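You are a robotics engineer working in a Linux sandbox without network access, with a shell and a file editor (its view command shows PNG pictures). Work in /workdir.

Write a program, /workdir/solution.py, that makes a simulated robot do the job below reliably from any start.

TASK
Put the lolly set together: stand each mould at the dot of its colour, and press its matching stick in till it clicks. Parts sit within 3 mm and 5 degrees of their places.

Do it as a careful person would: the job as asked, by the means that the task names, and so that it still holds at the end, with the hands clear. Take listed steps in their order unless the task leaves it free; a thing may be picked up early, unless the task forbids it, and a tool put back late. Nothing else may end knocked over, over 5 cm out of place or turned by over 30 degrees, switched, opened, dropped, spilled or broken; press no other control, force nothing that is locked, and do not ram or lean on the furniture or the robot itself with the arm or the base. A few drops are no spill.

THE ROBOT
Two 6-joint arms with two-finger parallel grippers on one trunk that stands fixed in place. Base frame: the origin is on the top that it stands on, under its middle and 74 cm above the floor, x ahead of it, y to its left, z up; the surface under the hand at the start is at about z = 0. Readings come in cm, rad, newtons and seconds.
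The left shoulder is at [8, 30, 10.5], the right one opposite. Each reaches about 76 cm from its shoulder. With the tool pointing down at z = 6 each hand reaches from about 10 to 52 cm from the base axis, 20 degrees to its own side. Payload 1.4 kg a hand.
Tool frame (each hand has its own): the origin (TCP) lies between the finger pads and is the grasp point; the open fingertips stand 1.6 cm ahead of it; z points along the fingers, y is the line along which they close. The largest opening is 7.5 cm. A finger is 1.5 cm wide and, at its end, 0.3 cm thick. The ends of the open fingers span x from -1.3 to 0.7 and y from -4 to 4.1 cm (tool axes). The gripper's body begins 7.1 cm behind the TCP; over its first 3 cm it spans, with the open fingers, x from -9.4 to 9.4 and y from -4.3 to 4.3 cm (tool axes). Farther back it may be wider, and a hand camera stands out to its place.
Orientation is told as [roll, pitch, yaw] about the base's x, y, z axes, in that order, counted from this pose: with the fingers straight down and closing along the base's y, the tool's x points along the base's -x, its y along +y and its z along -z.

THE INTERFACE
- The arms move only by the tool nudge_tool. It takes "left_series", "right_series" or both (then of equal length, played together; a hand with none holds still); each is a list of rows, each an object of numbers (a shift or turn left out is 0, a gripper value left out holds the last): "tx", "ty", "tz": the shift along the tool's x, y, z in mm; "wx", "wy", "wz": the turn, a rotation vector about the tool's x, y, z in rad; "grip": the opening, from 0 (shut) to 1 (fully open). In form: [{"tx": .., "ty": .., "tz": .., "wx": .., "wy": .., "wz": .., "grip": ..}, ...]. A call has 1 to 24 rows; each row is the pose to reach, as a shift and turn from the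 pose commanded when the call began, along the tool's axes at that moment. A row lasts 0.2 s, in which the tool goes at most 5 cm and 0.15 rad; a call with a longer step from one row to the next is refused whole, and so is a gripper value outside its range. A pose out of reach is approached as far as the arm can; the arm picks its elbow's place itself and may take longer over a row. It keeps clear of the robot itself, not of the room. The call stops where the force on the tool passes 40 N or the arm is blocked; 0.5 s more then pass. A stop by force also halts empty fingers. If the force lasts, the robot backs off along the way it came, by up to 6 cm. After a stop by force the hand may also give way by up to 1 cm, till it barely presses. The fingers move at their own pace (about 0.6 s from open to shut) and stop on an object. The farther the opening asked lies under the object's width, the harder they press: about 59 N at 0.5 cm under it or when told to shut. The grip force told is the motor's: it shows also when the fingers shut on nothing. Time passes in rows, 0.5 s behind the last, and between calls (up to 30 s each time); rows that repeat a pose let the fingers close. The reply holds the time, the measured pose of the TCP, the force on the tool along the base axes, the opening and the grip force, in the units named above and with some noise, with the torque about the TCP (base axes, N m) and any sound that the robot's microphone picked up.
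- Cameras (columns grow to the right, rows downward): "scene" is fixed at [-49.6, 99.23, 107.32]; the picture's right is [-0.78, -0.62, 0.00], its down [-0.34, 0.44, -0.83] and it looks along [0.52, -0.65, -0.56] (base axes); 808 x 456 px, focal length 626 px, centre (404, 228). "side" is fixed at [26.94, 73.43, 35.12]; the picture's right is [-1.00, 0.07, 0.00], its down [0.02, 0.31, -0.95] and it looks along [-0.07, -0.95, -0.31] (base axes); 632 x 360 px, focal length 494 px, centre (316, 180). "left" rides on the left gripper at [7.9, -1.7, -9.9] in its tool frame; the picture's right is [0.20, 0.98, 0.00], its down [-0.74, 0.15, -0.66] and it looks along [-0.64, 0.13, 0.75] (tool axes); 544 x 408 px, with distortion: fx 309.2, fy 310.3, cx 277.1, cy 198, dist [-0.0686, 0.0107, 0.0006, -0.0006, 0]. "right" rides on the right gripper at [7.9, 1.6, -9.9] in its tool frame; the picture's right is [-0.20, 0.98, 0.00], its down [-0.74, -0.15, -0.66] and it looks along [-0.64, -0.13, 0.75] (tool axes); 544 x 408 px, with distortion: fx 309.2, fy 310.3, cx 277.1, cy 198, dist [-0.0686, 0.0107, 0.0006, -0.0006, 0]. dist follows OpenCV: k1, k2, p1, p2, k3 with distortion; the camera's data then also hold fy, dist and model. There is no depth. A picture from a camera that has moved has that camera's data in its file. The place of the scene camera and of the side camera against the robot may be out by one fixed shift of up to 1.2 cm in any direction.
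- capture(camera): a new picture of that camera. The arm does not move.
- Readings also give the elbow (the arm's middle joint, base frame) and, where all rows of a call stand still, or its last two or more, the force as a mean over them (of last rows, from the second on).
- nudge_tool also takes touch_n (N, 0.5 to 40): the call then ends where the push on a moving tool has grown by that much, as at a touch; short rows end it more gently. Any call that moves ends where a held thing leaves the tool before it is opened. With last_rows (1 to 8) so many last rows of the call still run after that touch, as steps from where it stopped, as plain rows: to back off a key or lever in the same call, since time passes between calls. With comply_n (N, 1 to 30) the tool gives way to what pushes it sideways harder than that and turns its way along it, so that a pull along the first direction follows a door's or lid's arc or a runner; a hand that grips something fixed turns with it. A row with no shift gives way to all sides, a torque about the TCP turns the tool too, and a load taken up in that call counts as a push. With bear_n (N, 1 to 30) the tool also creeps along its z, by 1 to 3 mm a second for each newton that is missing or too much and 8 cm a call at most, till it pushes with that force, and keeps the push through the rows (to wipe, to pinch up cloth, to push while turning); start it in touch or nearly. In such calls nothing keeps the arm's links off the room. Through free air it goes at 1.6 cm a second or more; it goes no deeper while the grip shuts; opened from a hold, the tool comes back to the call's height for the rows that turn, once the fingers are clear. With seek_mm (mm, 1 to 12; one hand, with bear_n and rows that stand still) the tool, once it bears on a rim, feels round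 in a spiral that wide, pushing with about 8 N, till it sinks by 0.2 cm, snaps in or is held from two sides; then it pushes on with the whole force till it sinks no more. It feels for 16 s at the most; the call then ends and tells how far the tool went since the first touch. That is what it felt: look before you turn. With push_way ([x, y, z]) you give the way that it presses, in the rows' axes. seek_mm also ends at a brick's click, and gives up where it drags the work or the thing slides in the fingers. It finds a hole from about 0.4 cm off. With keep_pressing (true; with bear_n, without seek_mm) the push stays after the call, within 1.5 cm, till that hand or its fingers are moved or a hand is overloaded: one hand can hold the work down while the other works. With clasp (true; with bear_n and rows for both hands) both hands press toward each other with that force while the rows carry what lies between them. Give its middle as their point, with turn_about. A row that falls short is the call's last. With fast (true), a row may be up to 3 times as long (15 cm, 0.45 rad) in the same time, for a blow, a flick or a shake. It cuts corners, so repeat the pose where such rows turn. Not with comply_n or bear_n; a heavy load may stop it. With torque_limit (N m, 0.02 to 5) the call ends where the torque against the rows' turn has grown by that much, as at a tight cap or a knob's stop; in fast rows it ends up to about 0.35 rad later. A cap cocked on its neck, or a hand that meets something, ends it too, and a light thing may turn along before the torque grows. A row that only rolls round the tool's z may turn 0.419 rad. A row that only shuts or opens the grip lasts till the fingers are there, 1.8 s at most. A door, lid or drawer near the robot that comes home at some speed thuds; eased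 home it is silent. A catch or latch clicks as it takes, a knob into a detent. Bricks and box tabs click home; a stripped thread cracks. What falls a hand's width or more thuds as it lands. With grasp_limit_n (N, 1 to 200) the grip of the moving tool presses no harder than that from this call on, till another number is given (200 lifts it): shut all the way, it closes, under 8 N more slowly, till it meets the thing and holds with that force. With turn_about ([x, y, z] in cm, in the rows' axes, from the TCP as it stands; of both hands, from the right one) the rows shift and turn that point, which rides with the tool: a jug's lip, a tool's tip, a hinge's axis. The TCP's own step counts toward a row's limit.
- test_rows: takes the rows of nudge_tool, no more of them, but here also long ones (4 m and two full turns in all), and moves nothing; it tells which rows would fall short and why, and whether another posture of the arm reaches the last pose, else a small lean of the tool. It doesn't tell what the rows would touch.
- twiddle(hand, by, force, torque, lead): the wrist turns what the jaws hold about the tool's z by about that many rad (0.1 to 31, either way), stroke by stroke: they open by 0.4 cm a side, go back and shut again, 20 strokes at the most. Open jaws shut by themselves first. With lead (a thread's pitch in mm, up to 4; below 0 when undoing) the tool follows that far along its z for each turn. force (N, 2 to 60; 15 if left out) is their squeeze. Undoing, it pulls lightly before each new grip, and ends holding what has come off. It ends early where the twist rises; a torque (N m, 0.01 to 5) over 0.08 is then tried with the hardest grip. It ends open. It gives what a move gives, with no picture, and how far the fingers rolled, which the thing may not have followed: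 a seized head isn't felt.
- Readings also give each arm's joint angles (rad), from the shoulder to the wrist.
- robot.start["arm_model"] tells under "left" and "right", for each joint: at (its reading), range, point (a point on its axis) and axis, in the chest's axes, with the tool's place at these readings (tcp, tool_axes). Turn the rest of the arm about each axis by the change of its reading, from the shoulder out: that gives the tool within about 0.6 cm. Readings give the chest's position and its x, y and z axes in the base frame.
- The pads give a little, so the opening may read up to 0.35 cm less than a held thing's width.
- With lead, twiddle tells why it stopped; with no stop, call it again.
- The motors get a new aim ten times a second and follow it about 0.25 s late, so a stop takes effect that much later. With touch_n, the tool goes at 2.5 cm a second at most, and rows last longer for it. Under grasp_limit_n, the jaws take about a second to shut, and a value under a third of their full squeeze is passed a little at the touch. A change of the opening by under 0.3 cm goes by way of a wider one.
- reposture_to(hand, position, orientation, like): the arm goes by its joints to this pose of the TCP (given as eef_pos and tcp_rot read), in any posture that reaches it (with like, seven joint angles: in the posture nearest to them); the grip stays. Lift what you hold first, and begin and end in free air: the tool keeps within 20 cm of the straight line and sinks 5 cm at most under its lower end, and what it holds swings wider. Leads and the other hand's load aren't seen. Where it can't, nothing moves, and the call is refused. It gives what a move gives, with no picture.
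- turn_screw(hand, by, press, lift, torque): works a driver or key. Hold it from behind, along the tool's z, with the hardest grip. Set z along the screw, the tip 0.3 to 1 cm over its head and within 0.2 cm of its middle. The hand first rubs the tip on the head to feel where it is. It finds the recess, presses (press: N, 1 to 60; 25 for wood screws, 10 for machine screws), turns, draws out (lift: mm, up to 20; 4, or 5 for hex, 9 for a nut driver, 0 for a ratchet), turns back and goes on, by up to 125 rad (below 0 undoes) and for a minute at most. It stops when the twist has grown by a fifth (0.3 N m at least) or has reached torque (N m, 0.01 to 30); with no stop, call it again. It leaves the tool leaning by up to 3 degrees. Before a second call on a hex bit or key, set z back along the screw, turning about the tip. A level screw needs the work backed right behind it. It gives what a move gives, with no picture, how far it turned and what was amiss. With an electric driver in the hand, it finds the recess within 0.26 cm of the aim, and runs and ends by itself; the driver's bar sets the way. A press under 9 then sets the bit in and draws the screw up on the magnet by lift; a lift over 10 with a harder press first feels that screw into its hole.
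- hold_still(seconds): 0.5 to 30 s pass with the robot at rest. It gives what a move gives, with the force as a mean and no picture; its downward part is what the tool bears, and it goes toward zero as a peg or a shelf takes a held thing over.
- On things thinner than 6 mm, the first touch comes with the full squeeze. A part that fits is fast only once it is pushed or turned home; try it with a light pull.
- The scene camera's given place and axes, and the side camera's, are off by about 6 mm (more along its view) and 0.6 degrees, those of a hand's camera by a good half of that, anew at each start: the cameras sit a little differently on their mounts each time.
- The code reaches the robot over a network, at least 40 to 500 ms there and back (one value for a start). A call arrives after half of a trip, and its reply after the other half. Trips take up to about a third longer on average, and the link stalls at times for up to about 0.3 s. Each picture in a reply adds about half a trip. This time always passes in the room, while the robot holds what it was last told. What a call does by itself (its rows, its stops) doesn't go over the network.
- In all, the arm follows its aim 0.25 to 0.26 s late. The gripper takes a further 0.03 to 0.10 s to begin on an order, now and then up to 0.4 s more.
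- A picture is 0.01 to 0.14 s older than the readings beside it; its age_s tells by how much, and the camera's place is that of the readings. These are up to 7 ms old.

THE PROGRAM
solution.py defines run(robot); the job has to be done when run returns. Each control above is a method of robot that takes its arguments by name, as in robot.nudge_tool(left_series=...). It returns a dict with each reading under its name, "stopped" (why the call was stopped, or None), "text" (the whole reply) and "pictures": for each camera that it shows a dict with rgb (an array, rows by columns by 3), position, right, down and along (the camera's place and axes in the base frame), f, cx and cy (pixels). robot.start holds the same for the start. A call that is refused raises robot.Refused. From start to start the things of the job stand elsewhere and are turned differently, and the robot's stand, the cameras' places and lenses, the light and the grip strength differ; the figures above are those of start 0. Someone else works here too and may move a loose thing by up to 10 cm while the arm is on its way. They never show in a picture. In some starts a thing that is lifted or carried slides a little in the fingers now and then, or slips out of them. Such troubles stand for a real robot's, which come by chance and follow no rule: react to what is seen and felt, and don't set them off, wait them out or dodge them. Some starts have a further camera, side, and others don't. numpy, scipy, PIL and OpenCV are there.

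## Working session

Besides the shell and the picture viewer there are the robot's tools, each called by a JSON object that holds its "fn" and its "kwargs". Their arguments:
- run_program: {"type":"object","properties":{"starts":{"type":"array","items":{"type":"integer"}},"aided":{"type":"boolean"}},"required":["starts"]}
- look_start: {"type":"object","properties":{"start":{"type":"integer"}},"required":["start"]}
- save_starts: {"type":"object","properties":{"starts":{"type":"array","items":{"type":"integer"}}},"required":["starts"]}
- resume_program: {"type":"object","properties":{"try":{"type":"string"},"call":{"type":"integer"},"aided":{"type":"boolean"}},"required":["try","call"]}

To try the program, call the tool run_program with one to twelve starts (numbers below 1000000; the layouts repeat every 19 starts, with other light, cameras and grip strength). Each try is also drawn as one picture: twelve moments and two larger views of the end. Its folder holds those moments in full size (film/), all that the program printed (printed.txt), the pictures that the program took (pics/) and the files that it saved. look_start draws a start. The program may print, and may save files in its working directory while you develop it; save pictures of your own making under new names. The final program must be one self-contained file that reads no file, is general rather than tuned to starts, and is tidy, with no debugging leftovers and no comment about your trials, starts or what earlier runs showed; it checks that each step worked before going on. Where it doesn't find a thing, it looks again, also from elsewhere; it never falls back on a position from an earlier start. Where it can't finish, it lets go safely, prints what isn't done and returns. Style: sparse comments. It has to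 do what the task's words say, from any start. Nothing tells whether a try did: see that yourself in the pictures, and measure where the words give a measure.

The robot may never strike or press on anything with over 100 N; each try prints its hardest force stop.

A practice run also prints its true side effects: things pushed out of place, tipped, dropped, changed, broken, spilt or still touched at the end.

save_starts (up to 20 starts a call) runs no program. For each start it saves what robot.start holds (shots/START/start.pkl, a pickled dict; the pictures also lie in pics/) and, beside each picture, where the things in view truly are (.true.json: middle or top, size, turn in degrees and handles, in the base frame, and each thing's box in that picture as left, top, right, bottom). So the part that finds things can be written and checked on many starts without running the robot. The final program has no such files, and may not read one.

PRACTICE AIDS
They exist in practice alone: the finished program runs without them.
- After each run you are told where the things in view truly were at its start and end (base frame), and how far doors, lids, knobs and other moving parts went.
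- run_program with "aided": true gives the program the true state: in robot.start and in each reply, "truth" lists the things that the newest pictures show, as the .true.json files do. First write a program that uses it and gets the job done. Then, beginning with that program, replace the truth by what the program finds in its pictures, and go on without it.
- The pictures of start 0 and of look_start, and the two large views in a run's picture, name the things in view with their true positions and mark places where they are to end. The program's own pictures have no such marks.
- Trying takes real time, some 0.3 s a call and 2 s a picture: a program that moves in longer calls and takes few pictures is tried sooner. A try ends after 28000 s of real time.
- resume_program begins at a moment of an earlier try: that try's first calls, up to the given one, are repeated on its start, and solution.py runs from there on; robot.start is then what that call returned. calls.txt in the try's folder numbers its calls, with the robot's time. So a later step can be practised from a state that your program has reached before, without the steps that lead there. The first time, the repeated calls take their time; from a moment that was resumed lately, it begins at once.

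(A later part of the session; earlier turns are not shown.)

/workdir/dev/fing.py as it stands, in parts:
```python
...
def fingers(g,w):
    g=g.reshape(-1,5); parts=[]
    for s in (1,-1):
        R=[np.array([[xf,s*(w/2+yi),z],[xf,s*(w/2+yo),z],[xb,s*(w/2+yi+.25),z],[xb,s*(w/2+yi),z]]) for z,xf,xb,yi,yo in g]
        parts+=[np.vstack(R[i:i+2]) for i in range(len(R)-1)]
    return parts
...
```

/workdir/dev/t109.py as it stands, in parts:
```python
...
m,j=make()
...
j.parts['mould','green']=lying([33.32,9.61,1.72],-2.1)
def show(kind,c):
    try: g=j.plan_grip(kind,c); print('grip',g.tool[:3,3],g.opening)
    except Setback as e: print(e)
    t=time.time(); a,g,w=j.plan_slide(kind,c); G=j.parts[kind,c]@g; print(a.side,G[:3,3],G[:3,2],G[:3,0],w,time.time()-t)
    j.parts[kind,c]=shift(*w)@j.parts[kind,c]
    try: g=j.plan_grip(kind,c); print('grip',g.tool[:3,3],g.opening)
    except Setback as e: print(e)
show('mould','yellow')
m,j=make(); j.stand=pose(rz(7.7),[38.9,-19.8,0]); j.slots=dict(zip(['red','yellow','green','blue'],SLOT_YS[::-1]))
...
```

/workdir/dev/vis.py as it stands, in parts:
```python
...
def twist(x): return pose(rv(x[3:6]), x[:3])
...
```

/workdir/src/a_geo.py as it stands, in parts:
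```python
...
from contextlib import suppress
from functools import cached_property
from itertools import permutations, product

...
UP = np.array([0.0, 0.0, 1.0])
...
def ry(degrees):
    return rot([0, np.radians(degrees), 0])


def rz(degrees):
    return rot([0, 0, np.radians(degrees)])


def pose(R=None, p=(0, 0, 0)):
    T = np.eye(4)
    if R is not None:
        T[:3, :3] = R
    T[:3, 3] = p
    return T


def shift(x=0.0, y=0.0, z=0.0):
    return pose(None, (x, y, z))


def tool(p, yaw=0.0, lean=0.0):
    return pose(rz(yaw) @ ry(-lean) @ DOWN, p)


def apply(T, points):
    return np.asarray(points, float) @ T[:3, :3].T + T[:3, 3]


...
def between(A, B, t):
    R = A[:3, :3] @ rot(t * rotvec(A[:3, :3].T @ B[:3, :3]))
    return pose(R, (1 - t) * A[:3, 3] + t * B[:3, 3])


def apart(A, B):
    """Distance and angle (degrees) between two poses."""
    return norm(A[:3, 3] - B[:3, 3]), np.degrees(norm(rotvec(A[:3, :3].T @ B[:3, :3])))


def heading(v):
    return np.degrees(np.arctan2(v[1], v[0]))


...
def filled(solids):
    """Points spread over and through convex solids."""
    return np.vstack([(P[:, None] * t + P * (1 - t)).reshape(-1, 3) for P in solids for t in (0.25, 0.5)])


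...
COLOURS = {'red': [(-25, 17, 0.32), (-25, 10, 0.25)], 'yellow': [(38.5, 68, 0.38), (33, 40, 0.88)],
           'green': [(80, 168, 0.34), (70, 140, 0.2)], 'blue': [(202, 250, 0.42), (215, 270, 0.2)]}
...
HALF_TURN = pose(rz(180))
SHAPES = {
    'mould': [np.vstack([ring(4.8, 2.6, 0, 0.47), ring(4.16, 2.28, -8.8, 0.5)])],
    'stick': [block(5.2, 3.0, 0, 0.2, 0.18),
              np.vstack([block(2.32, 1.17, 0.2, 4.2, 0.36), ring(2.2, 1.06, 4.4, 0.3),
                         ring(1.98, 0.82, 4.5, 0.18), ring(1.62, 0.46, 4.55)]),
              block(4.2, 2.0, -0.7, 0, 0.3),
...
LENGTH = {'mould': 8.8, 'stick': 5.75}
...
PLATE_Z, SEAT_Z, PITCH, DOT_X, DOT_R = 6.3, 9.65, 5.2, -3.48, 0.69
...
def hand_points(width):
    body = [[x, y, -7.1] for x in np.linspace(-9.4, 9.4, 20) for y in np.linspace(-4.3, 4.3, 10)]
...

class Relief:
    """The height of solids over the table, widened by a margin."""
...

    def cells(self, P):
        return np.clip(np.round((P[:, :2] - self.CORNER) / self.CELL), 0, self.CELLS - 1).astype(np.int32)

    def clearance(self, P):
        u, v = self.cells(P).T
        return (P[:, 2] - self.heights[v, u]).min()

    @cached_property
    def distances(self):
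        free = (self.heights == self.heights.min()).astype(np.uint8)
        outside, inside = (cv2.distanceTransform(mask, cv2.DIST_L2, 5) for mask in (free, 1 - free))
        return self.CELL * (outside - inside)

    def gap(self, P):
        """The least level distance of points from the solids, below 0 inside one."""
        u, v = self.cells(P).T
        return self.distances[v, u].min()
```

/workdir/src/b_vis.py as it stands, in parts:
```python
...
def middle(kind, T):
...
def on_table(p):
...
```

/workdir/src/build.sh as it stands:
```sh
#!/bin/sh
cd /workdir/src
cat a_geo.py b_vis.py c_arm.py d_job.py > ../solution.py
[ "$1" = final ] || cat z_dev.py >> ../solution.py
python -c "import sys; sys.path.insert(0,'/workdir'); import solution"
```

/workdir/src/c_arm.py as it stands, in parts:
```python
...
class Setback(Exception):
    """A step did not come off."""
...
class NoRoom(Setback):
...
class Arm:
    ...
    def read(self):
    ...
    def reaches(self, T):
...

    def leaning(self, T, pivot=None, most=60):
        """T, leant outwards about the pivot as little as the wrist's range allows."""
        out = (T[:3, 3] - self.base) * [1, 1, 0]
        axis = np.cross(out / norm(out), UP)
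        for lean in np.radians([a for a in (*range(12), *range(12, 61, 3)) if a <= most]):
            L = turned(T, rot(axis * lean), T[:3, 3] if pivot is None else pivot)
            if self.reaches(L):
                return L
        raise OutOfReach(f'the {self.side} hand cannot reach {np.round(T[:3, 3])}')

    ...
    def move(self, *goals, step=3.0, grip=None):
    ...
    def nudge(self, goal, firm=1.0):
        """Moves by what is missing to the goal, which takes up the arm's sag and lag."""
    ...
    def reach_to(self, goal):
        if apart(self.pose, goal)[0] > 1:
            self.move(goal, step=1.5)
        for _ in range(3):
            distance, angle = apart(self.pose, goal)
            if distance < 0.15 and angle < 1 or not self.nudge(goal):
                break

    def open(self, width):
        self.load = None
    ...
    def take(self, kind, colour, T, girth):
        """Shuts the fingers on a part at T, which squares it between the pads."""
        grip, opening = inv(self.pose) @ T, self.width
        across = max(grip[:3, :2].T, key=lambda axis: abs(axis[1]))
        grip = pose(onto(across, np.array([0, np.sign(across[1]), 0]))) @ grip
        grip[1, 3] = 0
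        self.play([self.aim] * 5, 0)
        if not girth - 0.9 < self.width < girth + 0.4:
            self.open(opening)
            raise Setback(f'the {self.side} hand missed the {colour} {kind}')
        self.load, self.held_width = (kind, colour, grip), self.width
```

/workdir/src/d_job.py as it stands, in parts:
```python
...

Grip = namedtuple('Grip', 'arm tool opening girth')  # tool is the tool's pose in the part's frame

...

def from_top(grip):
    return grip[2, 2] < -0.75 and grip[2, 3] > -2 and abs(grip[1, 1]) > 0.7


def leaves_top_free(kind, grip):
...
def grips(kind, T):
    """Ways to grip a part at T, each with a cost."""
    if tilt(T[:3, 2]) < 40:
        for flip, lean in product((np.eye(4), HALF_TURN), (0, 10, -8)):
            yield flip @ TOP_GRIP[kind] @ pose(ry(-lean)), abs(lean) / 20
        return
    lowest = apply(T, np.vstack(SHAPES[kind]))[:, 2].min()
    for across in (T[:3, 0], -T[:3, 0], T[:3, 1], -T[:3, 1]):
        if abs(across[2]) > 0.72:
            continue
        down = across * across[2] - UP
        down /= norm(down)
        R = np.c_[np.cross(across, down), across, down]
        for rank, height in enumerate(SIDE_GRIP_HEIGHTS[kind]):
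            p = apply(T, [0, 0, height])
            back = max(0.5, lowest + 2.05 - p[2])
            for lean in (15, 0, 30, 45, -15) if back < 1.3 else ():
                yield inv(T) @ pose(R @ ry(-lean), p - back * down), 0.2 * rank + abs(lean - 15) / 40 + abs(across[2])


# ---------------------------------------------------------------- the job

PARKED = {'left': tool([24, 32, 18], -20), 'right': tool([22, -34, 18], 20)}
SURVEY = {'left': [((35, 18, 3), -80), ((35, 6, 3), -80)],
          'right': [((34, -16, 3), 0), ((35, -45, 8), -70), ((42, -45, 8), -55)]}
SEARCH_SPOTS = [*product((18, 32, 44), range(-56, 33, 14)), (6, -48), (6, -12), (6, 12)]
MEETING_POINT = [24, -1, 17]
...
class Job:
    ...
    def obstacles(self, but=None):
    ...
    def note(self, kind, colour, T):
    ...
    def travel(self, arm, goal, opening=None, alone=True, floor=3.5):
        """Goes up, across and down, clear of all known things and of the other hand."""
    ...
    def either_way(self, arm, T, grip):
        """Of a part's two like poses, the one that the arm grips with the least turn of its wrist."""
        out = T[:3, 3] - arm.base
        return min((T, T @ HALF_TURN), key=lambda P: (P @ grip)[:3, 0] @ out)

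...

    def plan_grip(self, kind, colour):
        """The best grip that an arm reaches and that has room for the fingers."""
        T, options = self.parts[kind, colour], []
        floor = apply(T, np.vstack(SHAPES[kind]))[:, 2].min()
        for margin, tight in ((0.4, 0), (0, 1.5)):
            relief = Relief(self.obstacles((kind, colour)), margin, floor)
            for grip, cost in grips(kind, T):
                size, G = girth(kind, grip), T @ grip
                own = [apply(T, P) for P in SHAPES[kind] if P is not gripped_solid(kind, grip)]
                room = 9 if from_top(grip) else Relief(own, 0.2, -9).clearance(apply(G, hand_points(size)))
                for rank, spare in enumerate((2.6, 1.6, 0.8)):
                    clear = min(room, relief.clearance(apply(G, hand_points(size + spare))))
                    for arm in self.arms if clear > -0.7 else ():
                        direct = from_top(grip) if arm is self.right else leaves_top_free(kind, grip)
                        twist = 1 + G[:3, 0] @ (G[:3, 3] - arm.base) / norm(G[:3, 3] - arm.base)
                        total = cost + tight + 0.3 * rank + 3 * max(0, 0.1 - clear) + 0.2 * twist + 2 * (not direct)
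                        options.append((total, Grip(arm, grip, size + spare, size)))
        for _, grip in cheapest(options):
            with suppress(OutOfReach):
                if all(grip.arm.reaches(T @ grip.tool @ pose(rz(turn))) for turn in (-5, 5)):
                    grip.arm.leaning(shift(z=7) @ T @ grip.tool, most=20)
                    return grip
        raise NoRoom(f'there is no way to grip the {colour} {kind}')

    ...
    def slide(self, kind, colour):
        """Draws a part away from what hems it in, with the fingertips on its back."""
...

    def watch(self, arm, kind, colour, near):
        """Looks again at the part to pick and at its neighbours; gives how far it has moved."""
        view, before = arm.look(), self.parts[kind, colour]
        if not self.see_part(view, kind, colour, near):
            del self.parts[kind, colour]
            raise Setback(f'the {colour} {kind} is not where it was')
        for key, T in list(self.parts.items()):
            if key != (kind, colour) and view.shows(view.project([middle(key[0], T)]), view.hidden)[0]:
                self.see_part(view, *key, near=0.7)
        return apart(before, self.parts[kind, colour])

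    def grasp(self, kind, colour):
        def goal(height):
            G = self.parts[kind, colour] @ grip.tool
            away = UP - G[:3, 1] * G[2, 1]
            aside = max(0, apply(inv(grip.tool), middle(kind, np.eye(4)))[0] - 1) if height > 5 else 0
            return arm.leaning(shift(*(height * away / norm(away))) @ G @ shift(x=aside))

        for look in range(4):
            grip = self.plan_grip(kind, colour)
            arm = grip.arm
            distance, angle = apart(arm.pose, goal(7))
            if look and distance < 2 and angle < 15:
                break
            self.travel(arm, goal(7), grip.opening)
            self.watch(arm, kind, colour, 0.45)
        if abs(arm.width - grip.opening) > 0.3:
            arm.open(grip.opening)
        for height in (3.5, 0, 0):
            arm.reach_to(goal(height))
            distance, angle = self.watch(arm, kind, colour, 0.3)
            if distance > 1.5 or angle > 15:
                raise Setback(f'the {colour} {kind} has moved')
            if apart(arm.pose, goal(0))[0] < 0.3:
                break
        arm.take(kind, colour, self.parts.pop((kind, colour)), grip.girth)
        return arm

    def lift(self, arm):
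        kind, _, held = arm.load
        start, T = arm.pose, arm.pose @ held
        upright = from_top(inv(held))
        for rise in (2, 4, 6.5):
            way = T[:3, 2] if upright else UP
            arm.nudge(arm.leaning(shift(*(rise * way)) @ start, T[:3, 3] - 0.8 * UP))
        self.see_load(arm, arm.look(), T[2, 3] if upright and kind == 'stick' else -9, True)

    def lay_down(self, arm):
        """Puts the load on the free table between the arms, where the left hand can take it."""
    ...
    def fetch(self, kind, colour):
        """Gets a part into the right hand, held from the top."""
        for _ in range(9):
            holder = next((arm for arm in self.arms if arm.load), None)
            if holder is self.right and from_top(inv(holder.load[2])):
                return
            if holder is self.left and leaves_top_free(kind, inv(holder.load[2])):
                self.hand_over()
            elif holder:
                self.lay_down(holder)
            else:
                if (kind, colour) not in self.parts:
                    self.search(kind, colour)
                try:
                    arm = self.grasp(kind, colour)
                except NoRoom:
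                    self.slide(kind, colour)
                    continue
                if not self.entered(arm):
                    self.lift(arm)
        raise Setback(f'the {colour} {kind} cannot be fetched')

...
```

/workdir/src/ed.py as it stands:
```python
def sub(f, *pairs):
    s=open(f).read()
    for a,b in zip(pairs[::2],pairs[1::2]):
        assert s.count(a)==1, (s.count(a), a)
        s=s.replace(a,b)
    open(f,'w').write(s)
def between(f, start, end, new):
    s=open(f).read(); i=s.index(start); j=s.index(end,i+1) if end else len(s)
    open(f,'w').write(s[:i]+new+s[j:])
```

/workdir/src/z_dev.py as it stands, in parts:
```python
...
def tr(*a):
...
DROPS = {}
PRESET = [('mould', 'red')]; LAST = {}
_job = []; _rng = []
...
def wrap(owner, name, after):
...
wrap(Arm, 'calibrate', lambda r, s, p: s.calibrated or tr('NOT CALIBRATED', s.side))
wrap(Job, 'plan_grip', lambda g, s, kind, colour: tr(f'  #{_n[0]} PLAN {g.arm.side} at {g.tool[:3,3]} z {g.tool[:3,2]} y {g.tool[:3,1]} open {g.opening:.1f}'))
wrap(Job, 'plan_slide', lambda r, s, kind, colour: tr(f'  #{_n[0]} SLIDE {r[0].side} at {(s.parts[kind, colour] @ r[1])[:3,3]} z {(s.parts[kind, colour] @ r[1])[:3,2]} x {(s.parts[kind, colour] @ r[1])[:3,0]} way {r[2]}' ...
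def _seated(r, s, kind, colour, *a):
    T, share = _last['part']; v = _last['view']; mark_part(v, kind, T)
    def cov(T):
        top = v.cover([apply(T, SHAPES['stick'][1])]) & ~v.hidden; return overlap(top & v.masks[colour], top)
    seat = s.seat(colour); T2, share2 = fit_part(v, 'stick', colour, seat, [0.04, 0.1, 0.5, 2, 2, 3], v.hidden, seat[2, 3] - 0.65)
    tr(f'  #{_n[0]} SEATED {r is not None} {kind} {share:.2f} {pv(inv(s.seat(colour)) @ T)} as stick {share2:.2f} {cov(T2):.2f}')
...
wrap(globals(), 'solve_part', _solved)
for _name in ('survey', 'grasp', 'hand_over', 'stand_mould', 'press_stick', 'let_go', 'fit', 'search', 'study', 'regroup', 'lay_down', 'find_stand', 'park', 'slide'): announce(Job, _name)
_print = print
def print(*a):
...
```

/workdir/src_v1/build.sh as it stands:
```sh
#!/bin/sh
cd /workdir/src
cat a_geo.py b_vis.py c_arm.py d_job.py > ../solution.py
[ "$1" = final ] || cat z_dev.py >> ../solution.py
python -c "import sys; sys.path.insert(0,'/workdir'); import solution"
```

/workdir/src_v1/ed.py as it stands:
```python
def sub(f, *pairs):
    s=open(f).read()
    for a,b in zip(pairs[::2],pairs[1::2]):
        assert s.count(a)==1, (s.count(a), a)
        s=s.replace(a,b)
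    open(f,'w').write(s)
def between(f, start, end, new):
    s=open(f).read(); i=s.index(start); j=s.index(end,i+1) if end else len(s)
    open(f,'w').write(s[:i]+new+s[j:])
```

```bash
cd /workdir/src; python - <<'E'
from ed import *
between('a_geo.py', "\n    @cached_property", None, "\n\n")
sub('a_geo.py', "from functools import cached_property\n", "")
between('d_job.py', "Grip = namedtuple", "def from_top(", '''Grip = namedtuple('Grip', 'arm tool opening girth cost')  # tool is the tool's pose in the part's frame

TOP_GRIP = {'mould': tool([0, 0, -0.3], 0, 10), 'stick': tool([0, 0, 2.9], 0, 15)}
SIDE_GRIP_HEIGHTS = {'mould': (-6.6, -7.6, -5.6, -4.0, -2.5, -1.2), 'stick': (-3.4, -4.4, 2.6)}
PUSHERS = [(180, 2.4, 0), (0, 2.4, 0.2), (90, 0.4, 0.6), (-90, 0.4, 0.6)]  # yaw against the push, opening, cost


def cheapest(options):
    return sorted(options, key=lambda option: option[0])


def gripped(kind, grip):
    """The solids between the pads; a stick gripped along its length is held by cap and plug."""
    if abs(grip[2, 1]) > 0.7:
        return SHAPES[kind][::2]
    return [P for P in SHAPES[kind] if P[:, 2].min() < grip[2, 3] < P[:, 2].max()]


def girth(kind, grip):
    return np.ptp(np.vstack(gripped(kind, grip)) @ grip[:3, 1])


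''')
between('d_job.py', "    lowest = apply(T, np.vstack(SHAPES[kind]))[:, 2].min()\n    for across", "\n\n# ---------------------------------------------------------------- the job", '''    lowest = apply(T, np.vstack(SHAPES[kind]))[:, 2].min()
    for axis, sign in product(range(3 if kind == 'stick' else 2), (1, -1)):
        across = sign * T[:3, axis]
        if abs(across[2]) > 0.72:
            continue
        down = across * across[2] - UP
        down /= norm(down)
        R = np.c_[np.cross(across, down), across, down]
        if axis == 2:
            for corner, lean in product(CAP_CORNERS, (15, 0, 30, -15, -30)):
                tip = apply(T, corner) + 0.6 * down
                if tip[2] > lowest + 0.45:
                    yield inv(T) @ pose(R @ ry(-lean), tip) @ shift(z=-1.6), 2.5 + abs(lean) / 60
            continue
        for rank, height in enumerate(SIDE_GRIP_HEIGHTS[kind]):
            p = apply(T, [0, 0, height])
            back = max(0.5, lowest + 2.05 - p[2])
            for lean in (15, 0, 30, 45, -15) if back < 1.3 else ():
                yield inv(T) @ pose(R @ ry(-lean), p - back * down), 0.2 * rank + abs(lean - 15) / 40 + abs(across[2])
''')
sub('d_job.py', "PUSHERS = [", "CAP_CORNERS = [(x, 0, -0.25) for x in (2.05, -2.05, 2.35, -2.35)]\nPUSHERS = [")
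between('d_job.py', "    def plan_grip(self", "    def watch(self", '''    def plan_grip(self, kind, colour, T):
        """The best grip on a part at T that an arm reaches and that has room for the fingers."""
        floor, options = apply(T, np.vstack(SHAPES[kind]))[:, 2].min(), []
        reliefs = [(Relief(self.obstacles((kind, colour)), margin, floor), cost) for margin, cost in ((0.4, 0), (0, 1.5))]
        for grip, cost in grips(kind, T):
            size, G = girth(kind, grip), T @ grip
            own = [apply(T, P) for P in SHAPES[kind] if not any(P is Q for Q in gripped(kind, grip))]
            room = 9 if from_top(grip) else Relief(own, 0.2, -9).clearance(apply(G, hand_points(size)))
            for (relief, tight), (rank, spare) in product(reliefs, enumerate((2.6, 1.6, 0.8))):
                clear = min(room, relief.clearance(apply(G, hand_points(size + spare))))
                for arm in self.arms if clear > -0.7 else ():
                    direct = from_top(grip) if arm is self.right else leaves_top_free(kind, grip)
                    total = cost + tight + 0.3 * rank + 3 * max(0, 0.1 - clear) + 0.2 * arm.twist(G) + 2 * (not direct)
                    options.append(Grip(arm, grip, size + spare, size, total))
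        for grip in sorted(options, key=lambda grip: grip.cost):
            with suppress(OutOfReach):
                if all(grip.arm.reaches(T @ grip.tool @ pose(rz(turn))) for turn in (-5, 5)):
                    grip.arm.leaning(shift(z=7) @ T @ grip.tool, most=20)
                    return grip
        raise NoRoom(f'there is no way to grip the {colour} {kind}')

    def pushes(self, kind, colour):
        """Pushes along a lying mould that give room for a grip: cost, arm, tool pose, opening, shift."""
        T = self.parts[kind, colour]
        centre = middle(kind, T)
        relief = Relief(self.obstacles((kind, colour)), 0.2, centre[2] - 1.3)
        for end, length in product((1, -1), (3, 5, 7, 10, 13)):
            yaw = heading(end * T[:3, 2])
            ahead = rz(yaw)[:, 0]
            lane = apply(pose(rz(yaw), centre), list(product(np.arange(4, length + 5.5), (-1.5, 0, 1.5), [-0.8])))
            if relief.clearance(lane) < 0 or not on_table(lane[-1]):
                continue
            try:
                gain = self.plan_grip(kind, colour, shift(*((length - 1) * ahead)) @ T).cost + 0.2 * length
            except NoRoom:
                continue
            for (turn, opening, cost), lean in product(PUSHERS, (0, 15, 30)):
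                G = tool(-0.2 * UP, yaw + turn, lean) @ shift(-0.4, 0, -1.6)
                P = apply(G, hand_points(opening))
                start = centre - ahead * (LENGTH[kind] / 2 + PUSH_LEAD + (P[P[:, 2] < 1.4] @ ahead).max())
                if all(relief.clearance(P + start + run * ahead) > 0.2 for run in range(length + 1)):
                    for arm in self.arms:
                        G_start = shift(*start) @ G
                        yield gain + cost + lean / 40 + 0.2 * arm.twist(G_start), arm, G_start, opening, length * ahead

    def make_room(self, kind, colour):
        """Pushes a hemmed-in mould into the open; failing that, the part is to be looked at anew."""
        T = self.parts[kind, colour]
        lying = kind == 'mould' and abs(T[2, 2]) < 0.3
        for _, arm, G, opening, way in cheapest(self.pushes(kind, colour)) if lying else ():
            if all(arm.reaches(shift(*step) @ G) for step in (0 * UP, 4 * UP, 1.2 * way)):
                self.travel(arm, arm.leaning(shift(z=6) @ G), opening)
                for height in (2.8, 0):
                    self.watch(arm, kind, colour, 0.3)
                    moved = middle(kind, self.parts[kind, colour]) - middle(kind, T)
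                    goal = shift(*(moved + height * UP)) @ G
                    if norm(moved) > 2 or arm.reach_to(goal) > 0.7:
                        raise Setback(f'the fingers do not get behind the {colour} {kind}')
                arm.move(shift(*(way + (PUSH_LEAD + 0.5) * way / norm(way))) @ goal, step=1.0)
                self.note(kind, colour, shift(*way) @ self.parts[kind, colour])
                return arm.move(shift(*(-1.5 * way / norm(way))) @ arm.pose, step=1.0)
        del self.parts[kind, colour]
        raise Setback(f'there is no way to grip the {colour} {kind}')

''')
sub('d_job.py', "grip = self.plan_grip(kind, colour)\n", "grip = self.plan_grip(kind, colour, self.parts[kind, colour])\n",
"self.slide(kind, colour)", "self.make_room(kind, colour)",
"opening, cost\n", "opening, cost\nPUSH_LEAD = 0.6\n",
"""                break
        arm.take(kind, colour, self.parts.pop""", """                break
        if apart(arm.pose, goal(0))[0] > 1.0:
            raise NoRoom(f'the fingers do not get round the {colour} {kind}')
        arm.take(kind, colour, self.parts.pop""",
"""        upright = from_top(inv(held))
        for rise in (2, 4, 6.5):
""", """        upright = from_top(inv(held))
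        out = 0 * UP if upright else self.way_out(kind, T)
        if out.any():
            start, T = (shift(*out) @ P for P in (start, T))
            arm.move(shift(z=0.8) @ arm.pose, arm.leaning(shift(z=0.8) @ start), step=1.0)
        for rise in (2, 4, 6.5):
""",
"""    def lift(self, arm):
""", """    def way_out(self, kind, T):
        \"\"\"The level shift that draws a part out from under the stand's plate.\"\"\"
        P = apply(inv(self.stand) @ T, filled(SHAPES[kind]))
        side, low = np.sign(P[:, 0].mean()), P[(abs(P[:, 1]) < 11.7) & (P[:, 2] < PLATE_Z - 1)]
        return side * max(0, 5.5 - (side * low[:, 0]).min(initial=9)) * self.stand[:3, 0]

    def lift(self, arm):
""")
sub('c_arm.py', """            if distance < 0.15 and angle < 1 or not self.nudge(goal):
                break
""", """            if distance < 0.15 and angle < 1 or not self.nudge(goal):
                break
        return apart(self.pose, goal)[0]
""",
"""    def leaning(self""", """    def twist(self, T):
        \"\"\"From 0 with the camera towards the arm's base to 2 with it turned away.\"\"\"
        out = T[:3, 3] - self.base
        return 1 + T[:3, 0] @ out / norm(out)

    def leaning(self""",
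"across = max(grip[:3, :2].T,", "across = max(grip[:3, :3].T,")
sub('d_job.py', """        out = T[:3, 3] - arm.base
        return min((T, T @ HALF_TURN), key=lambda P: (P @ grip)[:3, 0] @ out)""", """        return min((T, T @ HALF_TURN), key=lambda P: arm.twist(P @ grip))""")
between('z_dev.py', "wrap(Job, 'plan_slide'", "def _seated(", "")
sub('z_dev.py', "'park', 'slide')", "'park', 'make_room')", "lambda g, s, kind, colour: tr(f'  #{_n[0]} PLAN {g.arm.side} at", "lambda g, s, kind, colour, T: tr(f'  #{_n[0]} PLAN {g.cost:.1f} {g.arm.side} at")
E
./build.sh; cd ..; tail -5 src/a_geo.py; sed -i 's/g=j.plan_grip(kind,c);/g=j.plan_grip(kind,c,j.parts[kind,c]);/' dev/mock.py; python - <<'E'
s=open('/workdir/dev/t109.py').read()
i=s.index('def show'); j=s.index("show('mould'")
s=s[:i]+'''def show(kind,c):
    T=j.parts[kind,c]; t=time.time()
    try: g=j.plan_grip(kind,c,T); G=T@g.tool; print('grip',g.arm.side,g.tool[:3,3],G[:3,2],G[:3,0],g.opening,g.cost, j.way_out(kind,T),time.time()-t); return
    except Setback as e: print(e)
    if kind=='mould':
        for cost,a,G,o,w in cheapest(j.pushes(kind,c))[:6]: print(round(cost,2),a.side,G[:3,3],G[:3,2],G[:3,0],o,w,a.reaches(G),round(time.time()-t,1))
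'''+s[j:]
open('/workdir/dev/t109.py','w').write(s)
E
python dev/t109.py
```

```text
    def clearance(self, P):
        u, v = self.cells(P).T
        return (P[:, 2] - self.heights[v, u]).min()


#0 there is no way to grip the yellow mould
#0 1.55 left [37.49 16.16  3.  ] [ 0.  0. -1.] [0.09 1.   0.  ] 2.4 [0.46 4.98 0.  ] True 1.3
#0 1.63 right [37.4  15.19  3.  ] [ 0.  0. -1.] [-0.09 -1.    0.  ] 2.4 [0.46 4.98 0.  ] False 1.4
#0 1.75 left [37.49 16.16  3.  ] [ 0.  0. -1.] [0.09 1.   0.  ] 2.4 [0.65 6.97 0.  ] True 1.4
#0 1.78 right [37.49 16.16  3.  ] [ 0.  0. -1.] [0.09 1.   0.  ] 2.4 [0.46 4.98 0.  ] False 1.4
#0 1.84 right [37.4  15.19  3.  ] [ 0.  0. -1.] [-0.09 -1.    0.  ] 2.4 [0.65 6.97 0.  ] False 1.4
#0 1.88 left [37.4  15.19  3.  ] [ 0.  0. -1.] [-0.09 -1.    0.  ] 2.4 [0.46 4.98 0.  ] True 1.4
#0 grip right [-2.75 -0.95 -0.25] [ 0.31 -0.18 -0.93] [-0.93 -0.27 -0.25] 3.5000000000000004 4.962212873282452 [-1.92 -0.26 -0.  ] 0.22731494903564453
```

```bash
cd /workdir/src; python - <<'E'
from ed import *
sub('d_job.py', """            for corner, lean in product(CAP_CORNERS, (15, 0, 30, -15, -30)):
                tip = apply(T, corner) + 0.6 * down
                if tip[2] > lowest + 0.45:
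                    yield inv(T) @ pose(R @ ry(-lean), tip) @ shift(z=-1.6), 2.5 + abs(lean) / 60
""", """            for x, lean in product(CAP_CORNERS, (15, 0, 30, -15, -30)):
                tip = apply(T, [x, 0, -0.25]) + 0.5 * down
                if tip[2] > lowest + 0.45:
                    yield inv(T) @ pose(R @ ry(-lean), tip) @ shift(z=-1.6), 2 * abs(x) - 1.5 + abs(lean) / 60
""", "CAP_CORNERS = [(x, 0, -0.25) for x in (2.05, -2.05, 2.35, -2.35)]", "CAP_CORNERS = (2.0, -2.0, 2.3, -2.3)")
E
./build.sh; cd ..; python dev/t109.py | tail -1; python dev/mock.py 1 10
```

```text
#0 grip right [-2.78 -0.9  -0.25] [ 0.54 -0.1  -0.84] [-0.82 -0.31 -0.48] 3.5000000000000004 5.0226066209164975 [-1.92 -0.26 -0.  ] 0.4609224796295166
#0 mould red ['left z-6.6 lean15 open7.4 g4.8', 'meet tip55 z17'] 0.6 84
#0 mould yellow ['left z-6.6 lean15 open7.4 g4.8', 'meet tip55 z17'] 0.7 84
#0 mould green ['left z-6.6 lean15 open7.4 g4.8', 'meet tip55 z17'] 0.4 87
#0 mould blue ['left z-6.6 lean15 open7.4 g4.8', 'meet tip55 z17'] 0.4 86
#0 stick red ['right z2.9 lean15 open3.8 g1.2'] 0.1 28
#0 stick yellow ['right z2.9 lean15 open3.8 g1.2'] 0.1 35
#0 stick green ['right z2.9 lean15 open3.8 g1.2'] 0.1 26
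#0 stick blue ['right z2.9 lean15 open3.8 g1.2'] 0.1 32
#0 mould [ 33. -53.] 91 0 ['right z-6.6 lean15 open6.4 g4.8', 'laid [20.56 -1.56  1.4 ] head-45 tilt90', 'left z-6.6 lean15 open7.4 g4.8', 'meet tip55 z17']
#0 stick [26. 10.] -71 0 ['right z-3.5 lean15 open3.8 g1.2', 'laid [21.05 -3.54  1.43] head-60 tilt103', 'left z-3.5 lean15 open3.8 g1.2', 'meet tip55 z17']
#0 mould [ 19. -22.] -107 0 ['right z-6.6 lean15 open7.4 g4.8', 'laid [20.1  -1.91  1.4 ] head-60 tilt90', 'left z-6.6 lean15 open7.4 g4.8', 'meet tip55 z17']
#0 stick [ 40. -32.] -5 0 ['right z2.3 lean0 open4.9 g2.3', 'laid [17.76  1.24  1.43] head-45 tilt103', 'left z-3.5 lean15 open3.8 g1.2', 'meet tip55 z17']
#0 mould [47.  5.] 15 0 ['left z-6.6 lean15 open7.4 g4.8', 'meet tip55 z17']
#0 stick [20. 26.] 6 90 ['left z-4.6 lean15 open2.9 g0.2', 'meet tip55 z17']
#0 mould [ 16. -11.] -15 90 ['left z-6.6 lean15 open5.2 g2.6', 'meet tip55 z17']
#0 stick [36. 16.] 33 0 ['left z-3.5 lean15 open3.8 g1.2', 'meet tip55 z17']
#0 mould [20. 13.] 66 0 ['left z-6.6 lean15 open7.4 g4.8', 'meet tip55 z17']
#0 stick [21. 12.] -111 90 ['left z-3.6 lean15 open2.9 g0.3', 'laid [16.19 -2.81  2.36] head-135 tilt109', 'right z-3.5 lean15 open2.9 g0.3', 'laid [21.05 -3.54  2.5 ] head-60 tilt103', 'left z-4.5 lean15 open2.9 g0.3', 'meet tip55 z17']
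```

{"fn": "resume_program", "kwargs": {"try": "020_start111", "call": 82}}

```text
start 111: the program ran to its end; ended at 761 s after 389 calls; force stops 0; side effects: none; picture: runs/023_start111/film.png
truly, at the start (base frame, cm): lolly stand middle [33.4, -16.2, 3.2], turned -76.0 degrees; red lolly mould middle [43.6, 9.2, 2.0], turned -91.0 degrees; yellow lolly mould middle [33.9, 21.8, 2.0], turned -91.0 degrees; green lolly mould middle [33.7, 9.4, 2.0], turned -91.0 degrees; blue lolly mould middle [43.9, 21.6, 2.0], turned -91.0 degrees; red lolly stick middle [33.4, -42.6, 7.0], turned -99.0 degrees; yellow lolly stick middle [45.6, -44.6, 7.0], turned -99.0 degrees; green lolly stick middle [27.3, -41.6, 7.0], turned -99.0 degrees; blue lolly stick middle [39.5, -43.6, 7.0], turned -99.0 degrees; mould board middle [38.8, 15.5, 0.4], turned -91.0 degrees; stick board middle [36.5, -43.1, 3.4], turned -99.0 degrees; wooden tray middle [40.0, 62.2, 1.3], turned -90.0 degrees; folded green t-shirt middle [11.6, 60.8, 3.0], turned -89.0 degrees; folded green t-shirt middle [12.1, 61.3, 1.0], turned -91.0 degrees
truly, at the end (base frame, cm): lolly stand middle [33.4, -16.2, 3.2], turned -76.0 degrees; red lolly mould middle [31.5, -8.6, 5.3], turned -76.0 degrees; yellow lolly mould middle [32.8, -13.7, 5.3], turned -76.0 degrees; green lolly mould middle [34.0, -18.7, 5.3], turned -76.0 degrees; blue lolly mould middle [35.4, -23.7, 5.3], turned -76.0 degrees; red lolly stick middle [31.5, -8.6, 9.2], turned -75.0 degrees; yellow lolly stick middle [32.9, -13.7, 9.2], turned -76.0 degrees; green lolly stick middle [34.0, -18.7, 9.2], turned -75.0 degrees; blue lolly stick middle [35.4, -23.7, 9.2], turned -76.0 degrees; stick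 board middle [36.5, -43.1, 3.4], turned -99.0 degrees; mould board middle [38.8, 15.5, 0.4], turned -91.0 degrees; folded green t-shirt middle [11.6, 60.8, 3.0], turned -89.0 degrees; folded green t-shirt middle [12.1, 61.3, 1.0], turned -91.0 degrees; wooden tray middle [40.0, 62.2, 1.3], turned -90.0 degrees; lolly set leaflet middle [63.0, -17.7, 13.3], turned -89.0 degrees
#386 The lolly set is together.
#386 calls 386 cpu 41
```

```bash
cd /workdir; awk -v a=14 -v b=45 '{n=$1; sub("#","",n); n+=0} n>=a && n<=b' runs/023_start111/trace.txt | cut -c1-160 | grep -v "stick\|green" | head -70; cd src; python - <<'E'
from ed import *
sub('z_dev.py', "PRESET = [('mould', 'red')]; LAST = {}", "PRESET = [('mould', c) for c in COLOURS] + [('stick', 'red'), ('stick', 'yellow')]; LAST = {('stick', 'green'): (30, -23, 22)}")
E
./build.sh
```

```text
#14 t=176.2 == fit ['mould', 'yellow']
#14 t=176.2 == grasp ['mould', 'yellow']
  #14 PLAN 6.5 left at [ 0.    0.68 -6.6 ] z [ 0.   -0.97 -0.26] y [-1. -0.  0.] open 5.6
  #15 l n=19 at [37.76 23.27  9.61] off [-0.17 -0.03  0.63] [-0.82 -0.39  0.03] F [-1.7  0.1 -1.4] w 5.59 
  #16 find yellow mould 0.99 mid [37.85 21.39  1.95] zaxis [-0.08 -1.   -0.01] xhead -4.5 
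  #16 find blue mould 0.93 mid [43.92 22.48  0.54] zaxis [-0.03 -1.   -0.  ] xhead -1.5 
  #16 PLAN 1.5 left at [ 0.    0.62 -6.6 ] z [-0.   -0.86  0.51] y [ 1. -0.  0.] open 5.6
  #18 l n=42 at [38.3  23.46 10.08] off [-0.06 -0.1   0.5 ] [ 0.15 -0.36  0.12] F [-2.  -0.1 -0.4] w 5.59 
  #19 find yellow mould 0.98 mid [37.84 21.64  1.93] zaxis [-0.07 -1.   -0.  ] xhead -4.0 
  #19 find blue mould 0.52 mid [44.43 20.67  0.25] zaxis [-0.12 -0.98  0.16] xhead -8.6 
  #19 find blue mould 0.84 mid [43.4  21.77  1.6 ] zaxis [-0.01 -1.   -0.01] xhead -0.8 
  #19 PLAN 6.9 left at [ 0.    0.63 -4.  ] z [ 0. -1.  0.] y [-1.  0.  0.] open 5.6
  #21 l n=42 at [38.3  21.19 10.16] off [ 0.06 -0.02  0.62] [-0.64 -0.86 -0.26] F [-2.4  0.6 -1.8] w 5.59 
  #22 find yellow mould 0.95 mid [37.81 21.53  1.85] zaxis [-0.07 -1.    0.02] xhead -4.3 
  #22 find blue mould 0.88 mid [43.45 21.61  1.55] zaxis [-0.03 -1.    0.01] xhead -1.8 
#22 t=205.7 == make_room ['mould', 'yellow']
  #22 PLAN 4.9 left at [ 0.    0.62 -1.19] z [ 0.   -0.97  0.24] y [ 1.  0. -0.] open 7.4
  #22 PLAN 0.6 left at [-0.    0.77 -7.58] z [ 0.   -0.97  0.24] y [ 1.  0. -0.] open 7.4
  #22 PLAN 0.4 left at [ 0.    0.75 -6.58] z [ 0.   -0.97  0.24] y [ 1.  0. -0.] open 7.4
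  #22 PLAN 0.5 left at [ 0.    0.75 -6.58] z [ 0.   -0.97  0.24] y [ 1.  0. -0.] open 7.4
  #22 PLAN 0.5 left at [-0.    0.75 -6.58] z [ 0.   -0.97  0.24] y [ 1.  0. -0.] open 7.4
  #24 l n=29 at [37.38 16.    9.84] off [-0.02  0.13  0.59] [-0.33 -0.61  0.41] F [-1.6  0.3 -0.6] w 2.41 
  #25 find yellow mould 0.97 mid [38.15 22.25  2.05] zaxis [-0.08 -1.    0.  ] xhead -4.6 
  #25 find blue mould 0.75 mid [42.81 22.95  3.37] zaxis [-0.02 -1.   -0.02] xhead -1.2 
  #26 l n=4 at [37.84 16.24  7.25] off [ 0.11 -0.36  1.  ] [-0.78 -1.26 -0.09] F [-0.2  1.1  1.5] w 2.41 
  #27 l n=2 at [37.86 16.62  6.21] off [ 0.24 -0.33  0.86] [-0.78 -1.26 -0.08] F [ 0.2 -1.1  0.9] w 2.41 
  #28 find yellow mould 0.98 mid [38.31 22.27  2.13] zaxis [-0.07 -1.   -0.01] xhead -4.0 
  #28 find blue mould 0.75 mid [43.03 22.89  2.99] zaxis [ 0.03 -1.   -0.09] xhead 1.5 
  #29 l n=3 at [38.25 16.38  4.54] off [ 0.36 -0.24  1.01] [-0.78 -1.26  0.02] F [0.  0.7 1.2] w 2.41 
  #30 l n=2 at [37.88 16.6   3.6 ] off [ 0.35 -0.26  0.97] [-0.79 -1.38  0.03] F [ 0.7 -0.4  1.1] w 2.41 
  #31 l n=7 at [38.6  22.38  3.86] off [ 0.26 -0.32  0.33] [-0.55 -0.48 -0.22] F [ 3.5 -1.6  0.4] w 2.41 
  #32 l n=3 at [38.76 20.85  4.52] off [ 0.27 -0.03  0.66] [-0.54 -1.05 -0.04] F [0.1 1.1 0.3] w 2.41 
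#32 t=228.2 == grasp ['mould', 'yellow']
  #32 PLAN 0.8 left at [ 0.    0.55 -7.61] z [-0.   -0.86  0.51] y [ 1. -0. -0.] open 7.4
  #33 l n=12 at [39.4  30.35 10.16] off [ 0.12 -0.07  0.44] [ 0.01 -0.9  -0.11] F [-2.2 -1.3  0.1] w 7.4 
  #34 find yellow mould 0.97 mid [38.31 26.79  2.1 ] zaxis [-0.08 -1.    0.01] xhead -4.8 
  #34 find blue mould 0.60 mid [42.86 22.59  2.55] zaxis [ 0.01 -1.   -0.04] xhead 0.4 
  #34 find blue mould 0.59 mid [42.87 22.55  2.52] zaxis [ 0.01 -1.   -0.03] xhead 0.4 
  #34 PLAN 1.3 left at [ 0.    0.74 -7.59] z [ 0.   -0.87  0.49] y [ 1.  0. -0.] open 6.4
  #35 l n=4 at [39.36 30.3  10.19] off [ 0.08 -0.12  0.47] [-0.15 -0.69 -0.11] F [-2.6  0.2  0. ] w 6.4 
  #36 l n=4 at [39.19 30.09  7.03] off [0.38 0.13 0.74] [-0.11 -1.56  0.15] F [0.8 0.9 0.9] w 6.4 
  #37 l n=2 at [38.93 29.78  6.47] off [ 0.5  -0.05  0.92] [-0.47 -1.62 -0.16] F [ 0.4 -0.1  0.8] w 6.4 
  #38 l n=2 at [38.73 29.83  6.17] off [ 0.42 -0.18  0.78] [-0.81 -1.14  0.02] F [-0.1  1.   1.8] w 6.4 
  #39 l n=2 at [38.75 29.94  6.13] off [ 0.36 -0.2   0.62] [-0.74 -0.77 -0.03] F [ 0.5  0.4 -0.3] w 6.4 
  #40 find yellow mould 0.97 mid [38.49 26.71  1.98] zaxis [-0.09 -1.    0.02] xhead -5.0 
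  #40 find blue mould 0.61 mid [43.48 21.39  1.78] zaxis [-0.   -1.    0.01] xhead -0.2 
  #40 find blue mould 0.60 mid [43.49 21.32  1.75] zaxis [-0.01 -1.    0.02] xhead -0.4 
  #41 l n=3 at [39.3  29.87  3.32] off [ 0.49 -0.03  0.66] [-0.03 -1.19 -0.1 ] F [0.9 0.9 0.5] w 6.4 
  #42 l n=2 at [38.83 29.87  2.72] off [ 0.51 -0.06  0.73] [-0.28 -1.22 -0.24] F [-0.5 -0.5  0.7] w 6.4 
  #43 find yellow mould 0.96 mid [38.69 26.84  1.95] zaxis [-0.08 -1.    0.02] xhead -4.8 
  #43 find blue mould 0.36 mid [44.08 21.59  2.14] zaxis [ 0.1  -0.99 -0.09] xhead 5.6 
  #43 find blue mould 0.36 mid [45.8  15.25  1.42] zaxis [-0.61  0.78  0.1 ] xhead -141.9 
  #44 l n=5 at [38.86 29.82  2.65] off [ 0.54 -0.11  0.66] [-0.29 -1.37 -0.21] F [0.6 1.2 1.7] w 4.27 
  #45 l n=4 at [38.38 29.81  3.82] off [ 0.02 -0.12 -0.17] [-0.49  0.41 -0.17] F [-0.2 -0.2 -1.5] w 4.27 
```

{"fn": "resume_program", "kwargs": {"try": "020_start109", "call": 331}}

```text
start 109: the program ran to its end; ended at 4849 s after 1951 calls; force stops 0; side effects: none; picture: runs/024_start109/film.png
truly, at the start (base frame, cm): lolly stand middle [38.5, -19.4, 3.2], turned -79.0 degrees; red lolly mould middle [40.0, 8.8, 2.0], turned -91.0 degrees; yellow lolly mould middle [30.1, 21.4, 2.0], turned -91.0 degrees; green lolly mould middle [30.0, 9.0, 2.0], turned -91.0 degrees; blue lolly mould middle [40.1, 21.2, 2.0], turned -91.0 degrees; red lolly stick middle [35.5, -48.8, 7.0], turned -84.0 degrees; yellow lolly stick middle [47.9, -47.5, 7.0], turned -84.0 degrees; green lolly stick middle [29.4, -49.4, 7.0], turned -84.0 degrees; blue lolly stick middle [41.7, -48.1, 7.0], turned -84.0 degrees; mould board middle [35.1, 15.1, 0.4], turned -91.0 degrees; stick board middle [38.6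, -48.5, 3.4], turned -84.0 degrees; wooden tray middle [40.0, 62.2, 1.3], turned -90.0 degrees; folded green t-shirt middle [11.6, 60.8, 3.0], turned -89.0 degrees; folded green t-shirt middle [12.1, 61.3, 1.0], turned -91.0 degrees
truly, at the end (base frame, cm): lolly stand middle [38.5, -12.2, 3.2], turned -51.0 degrees; red lolly mould middle [33.6, -6.1, 5.3], turned -51.0 degrees; yellow lolly mould middle [31.3, 21.4, 3.0], turned -170.0 degrees; green lolly mould middle [37.6, 11.1, 2.0], turned -104.0 degrees; blue lolly mould middle [23.2, -2.9, 1.2], turned -140.0 degrees; red lolly stick middle [33.6, -6.1, 9.2], turned -51.0 degrees; yellow lolly stick middle [36.7, -10.0, 6.0], turned -51.0 degrees; green lolly stick middle [39.9, -14.1, 6.1], turned 128.0 degrees; blue lolly stick middle [18.1, 2.2, 2.8], turned 2.0 degrees; stick board middle [38.6, -48.4, 3.4], turned -84.0 degrees; mould board middle [35.1, 15.1, 0.4], turned -91.0 degrees; folded green t-shirt middle [11.6, 60.8, 3.0], turned -89.0 degrees; folded green t-shirt middle [12.1, 61.3, 1.0], turned -91.0 degrees; wooden tray middle [40.0, 62.2, 1.3], turned -90.0 degrees; lolly set leaflet middle [60.5, -12.5, 13.3], turned -91.0 degrees
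#107 Trying again: the stand is not seen
#112 Trying again: the green stick is not where it was
#307 Trying again: the green stick is not found
#502 Trying again: the left hand did not arrive
#602 Trying again: the left hand did not arrive
#877 Trying again: the green stick is not found
#925 Trying again: the stand is not seen
#933 Trying again: the stand is not seen
#944 Trying again: the blue stick is not where it was
#1162 Trying again: the blue stick is not found
#1195 Trying again: the blue stick is not where it was
#1229 Trying again: the blue stick is not where it was
#1431 Trying again: the blue stick is not found
#1649 Trying again: the green stick is not found
#1769 Trying again: the green stick has moved
#1778 Trying again: the green stick has moved
#1786 Trying again: the green stick has moved
#1794 Trying again: the green stick has moved
#1802 Trying again: the green stick has moved
#1810 Trying again: the green stick has moved
#1819 Trying again: the green stick has moved
#1888 Trying again: the blue stick is not where it was
#1899 Trying again: there is no way to grip the blue stick
#1907 Trying again: there is no way to grip the blue stick
#1915 Trying again: there is no way to grip the blue stick
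#1923 Trying again: there is no way to grip the blue stick
#1931 Trying again: there is no way to grip the blue stick
#1939 Trying again: there is no way to grip the blue stick
#1947 Trying again: there is no way to grip the blue stick
#1948 Not in place: green stick, blue stick
#1948 calls 1948 cpu 1027
```

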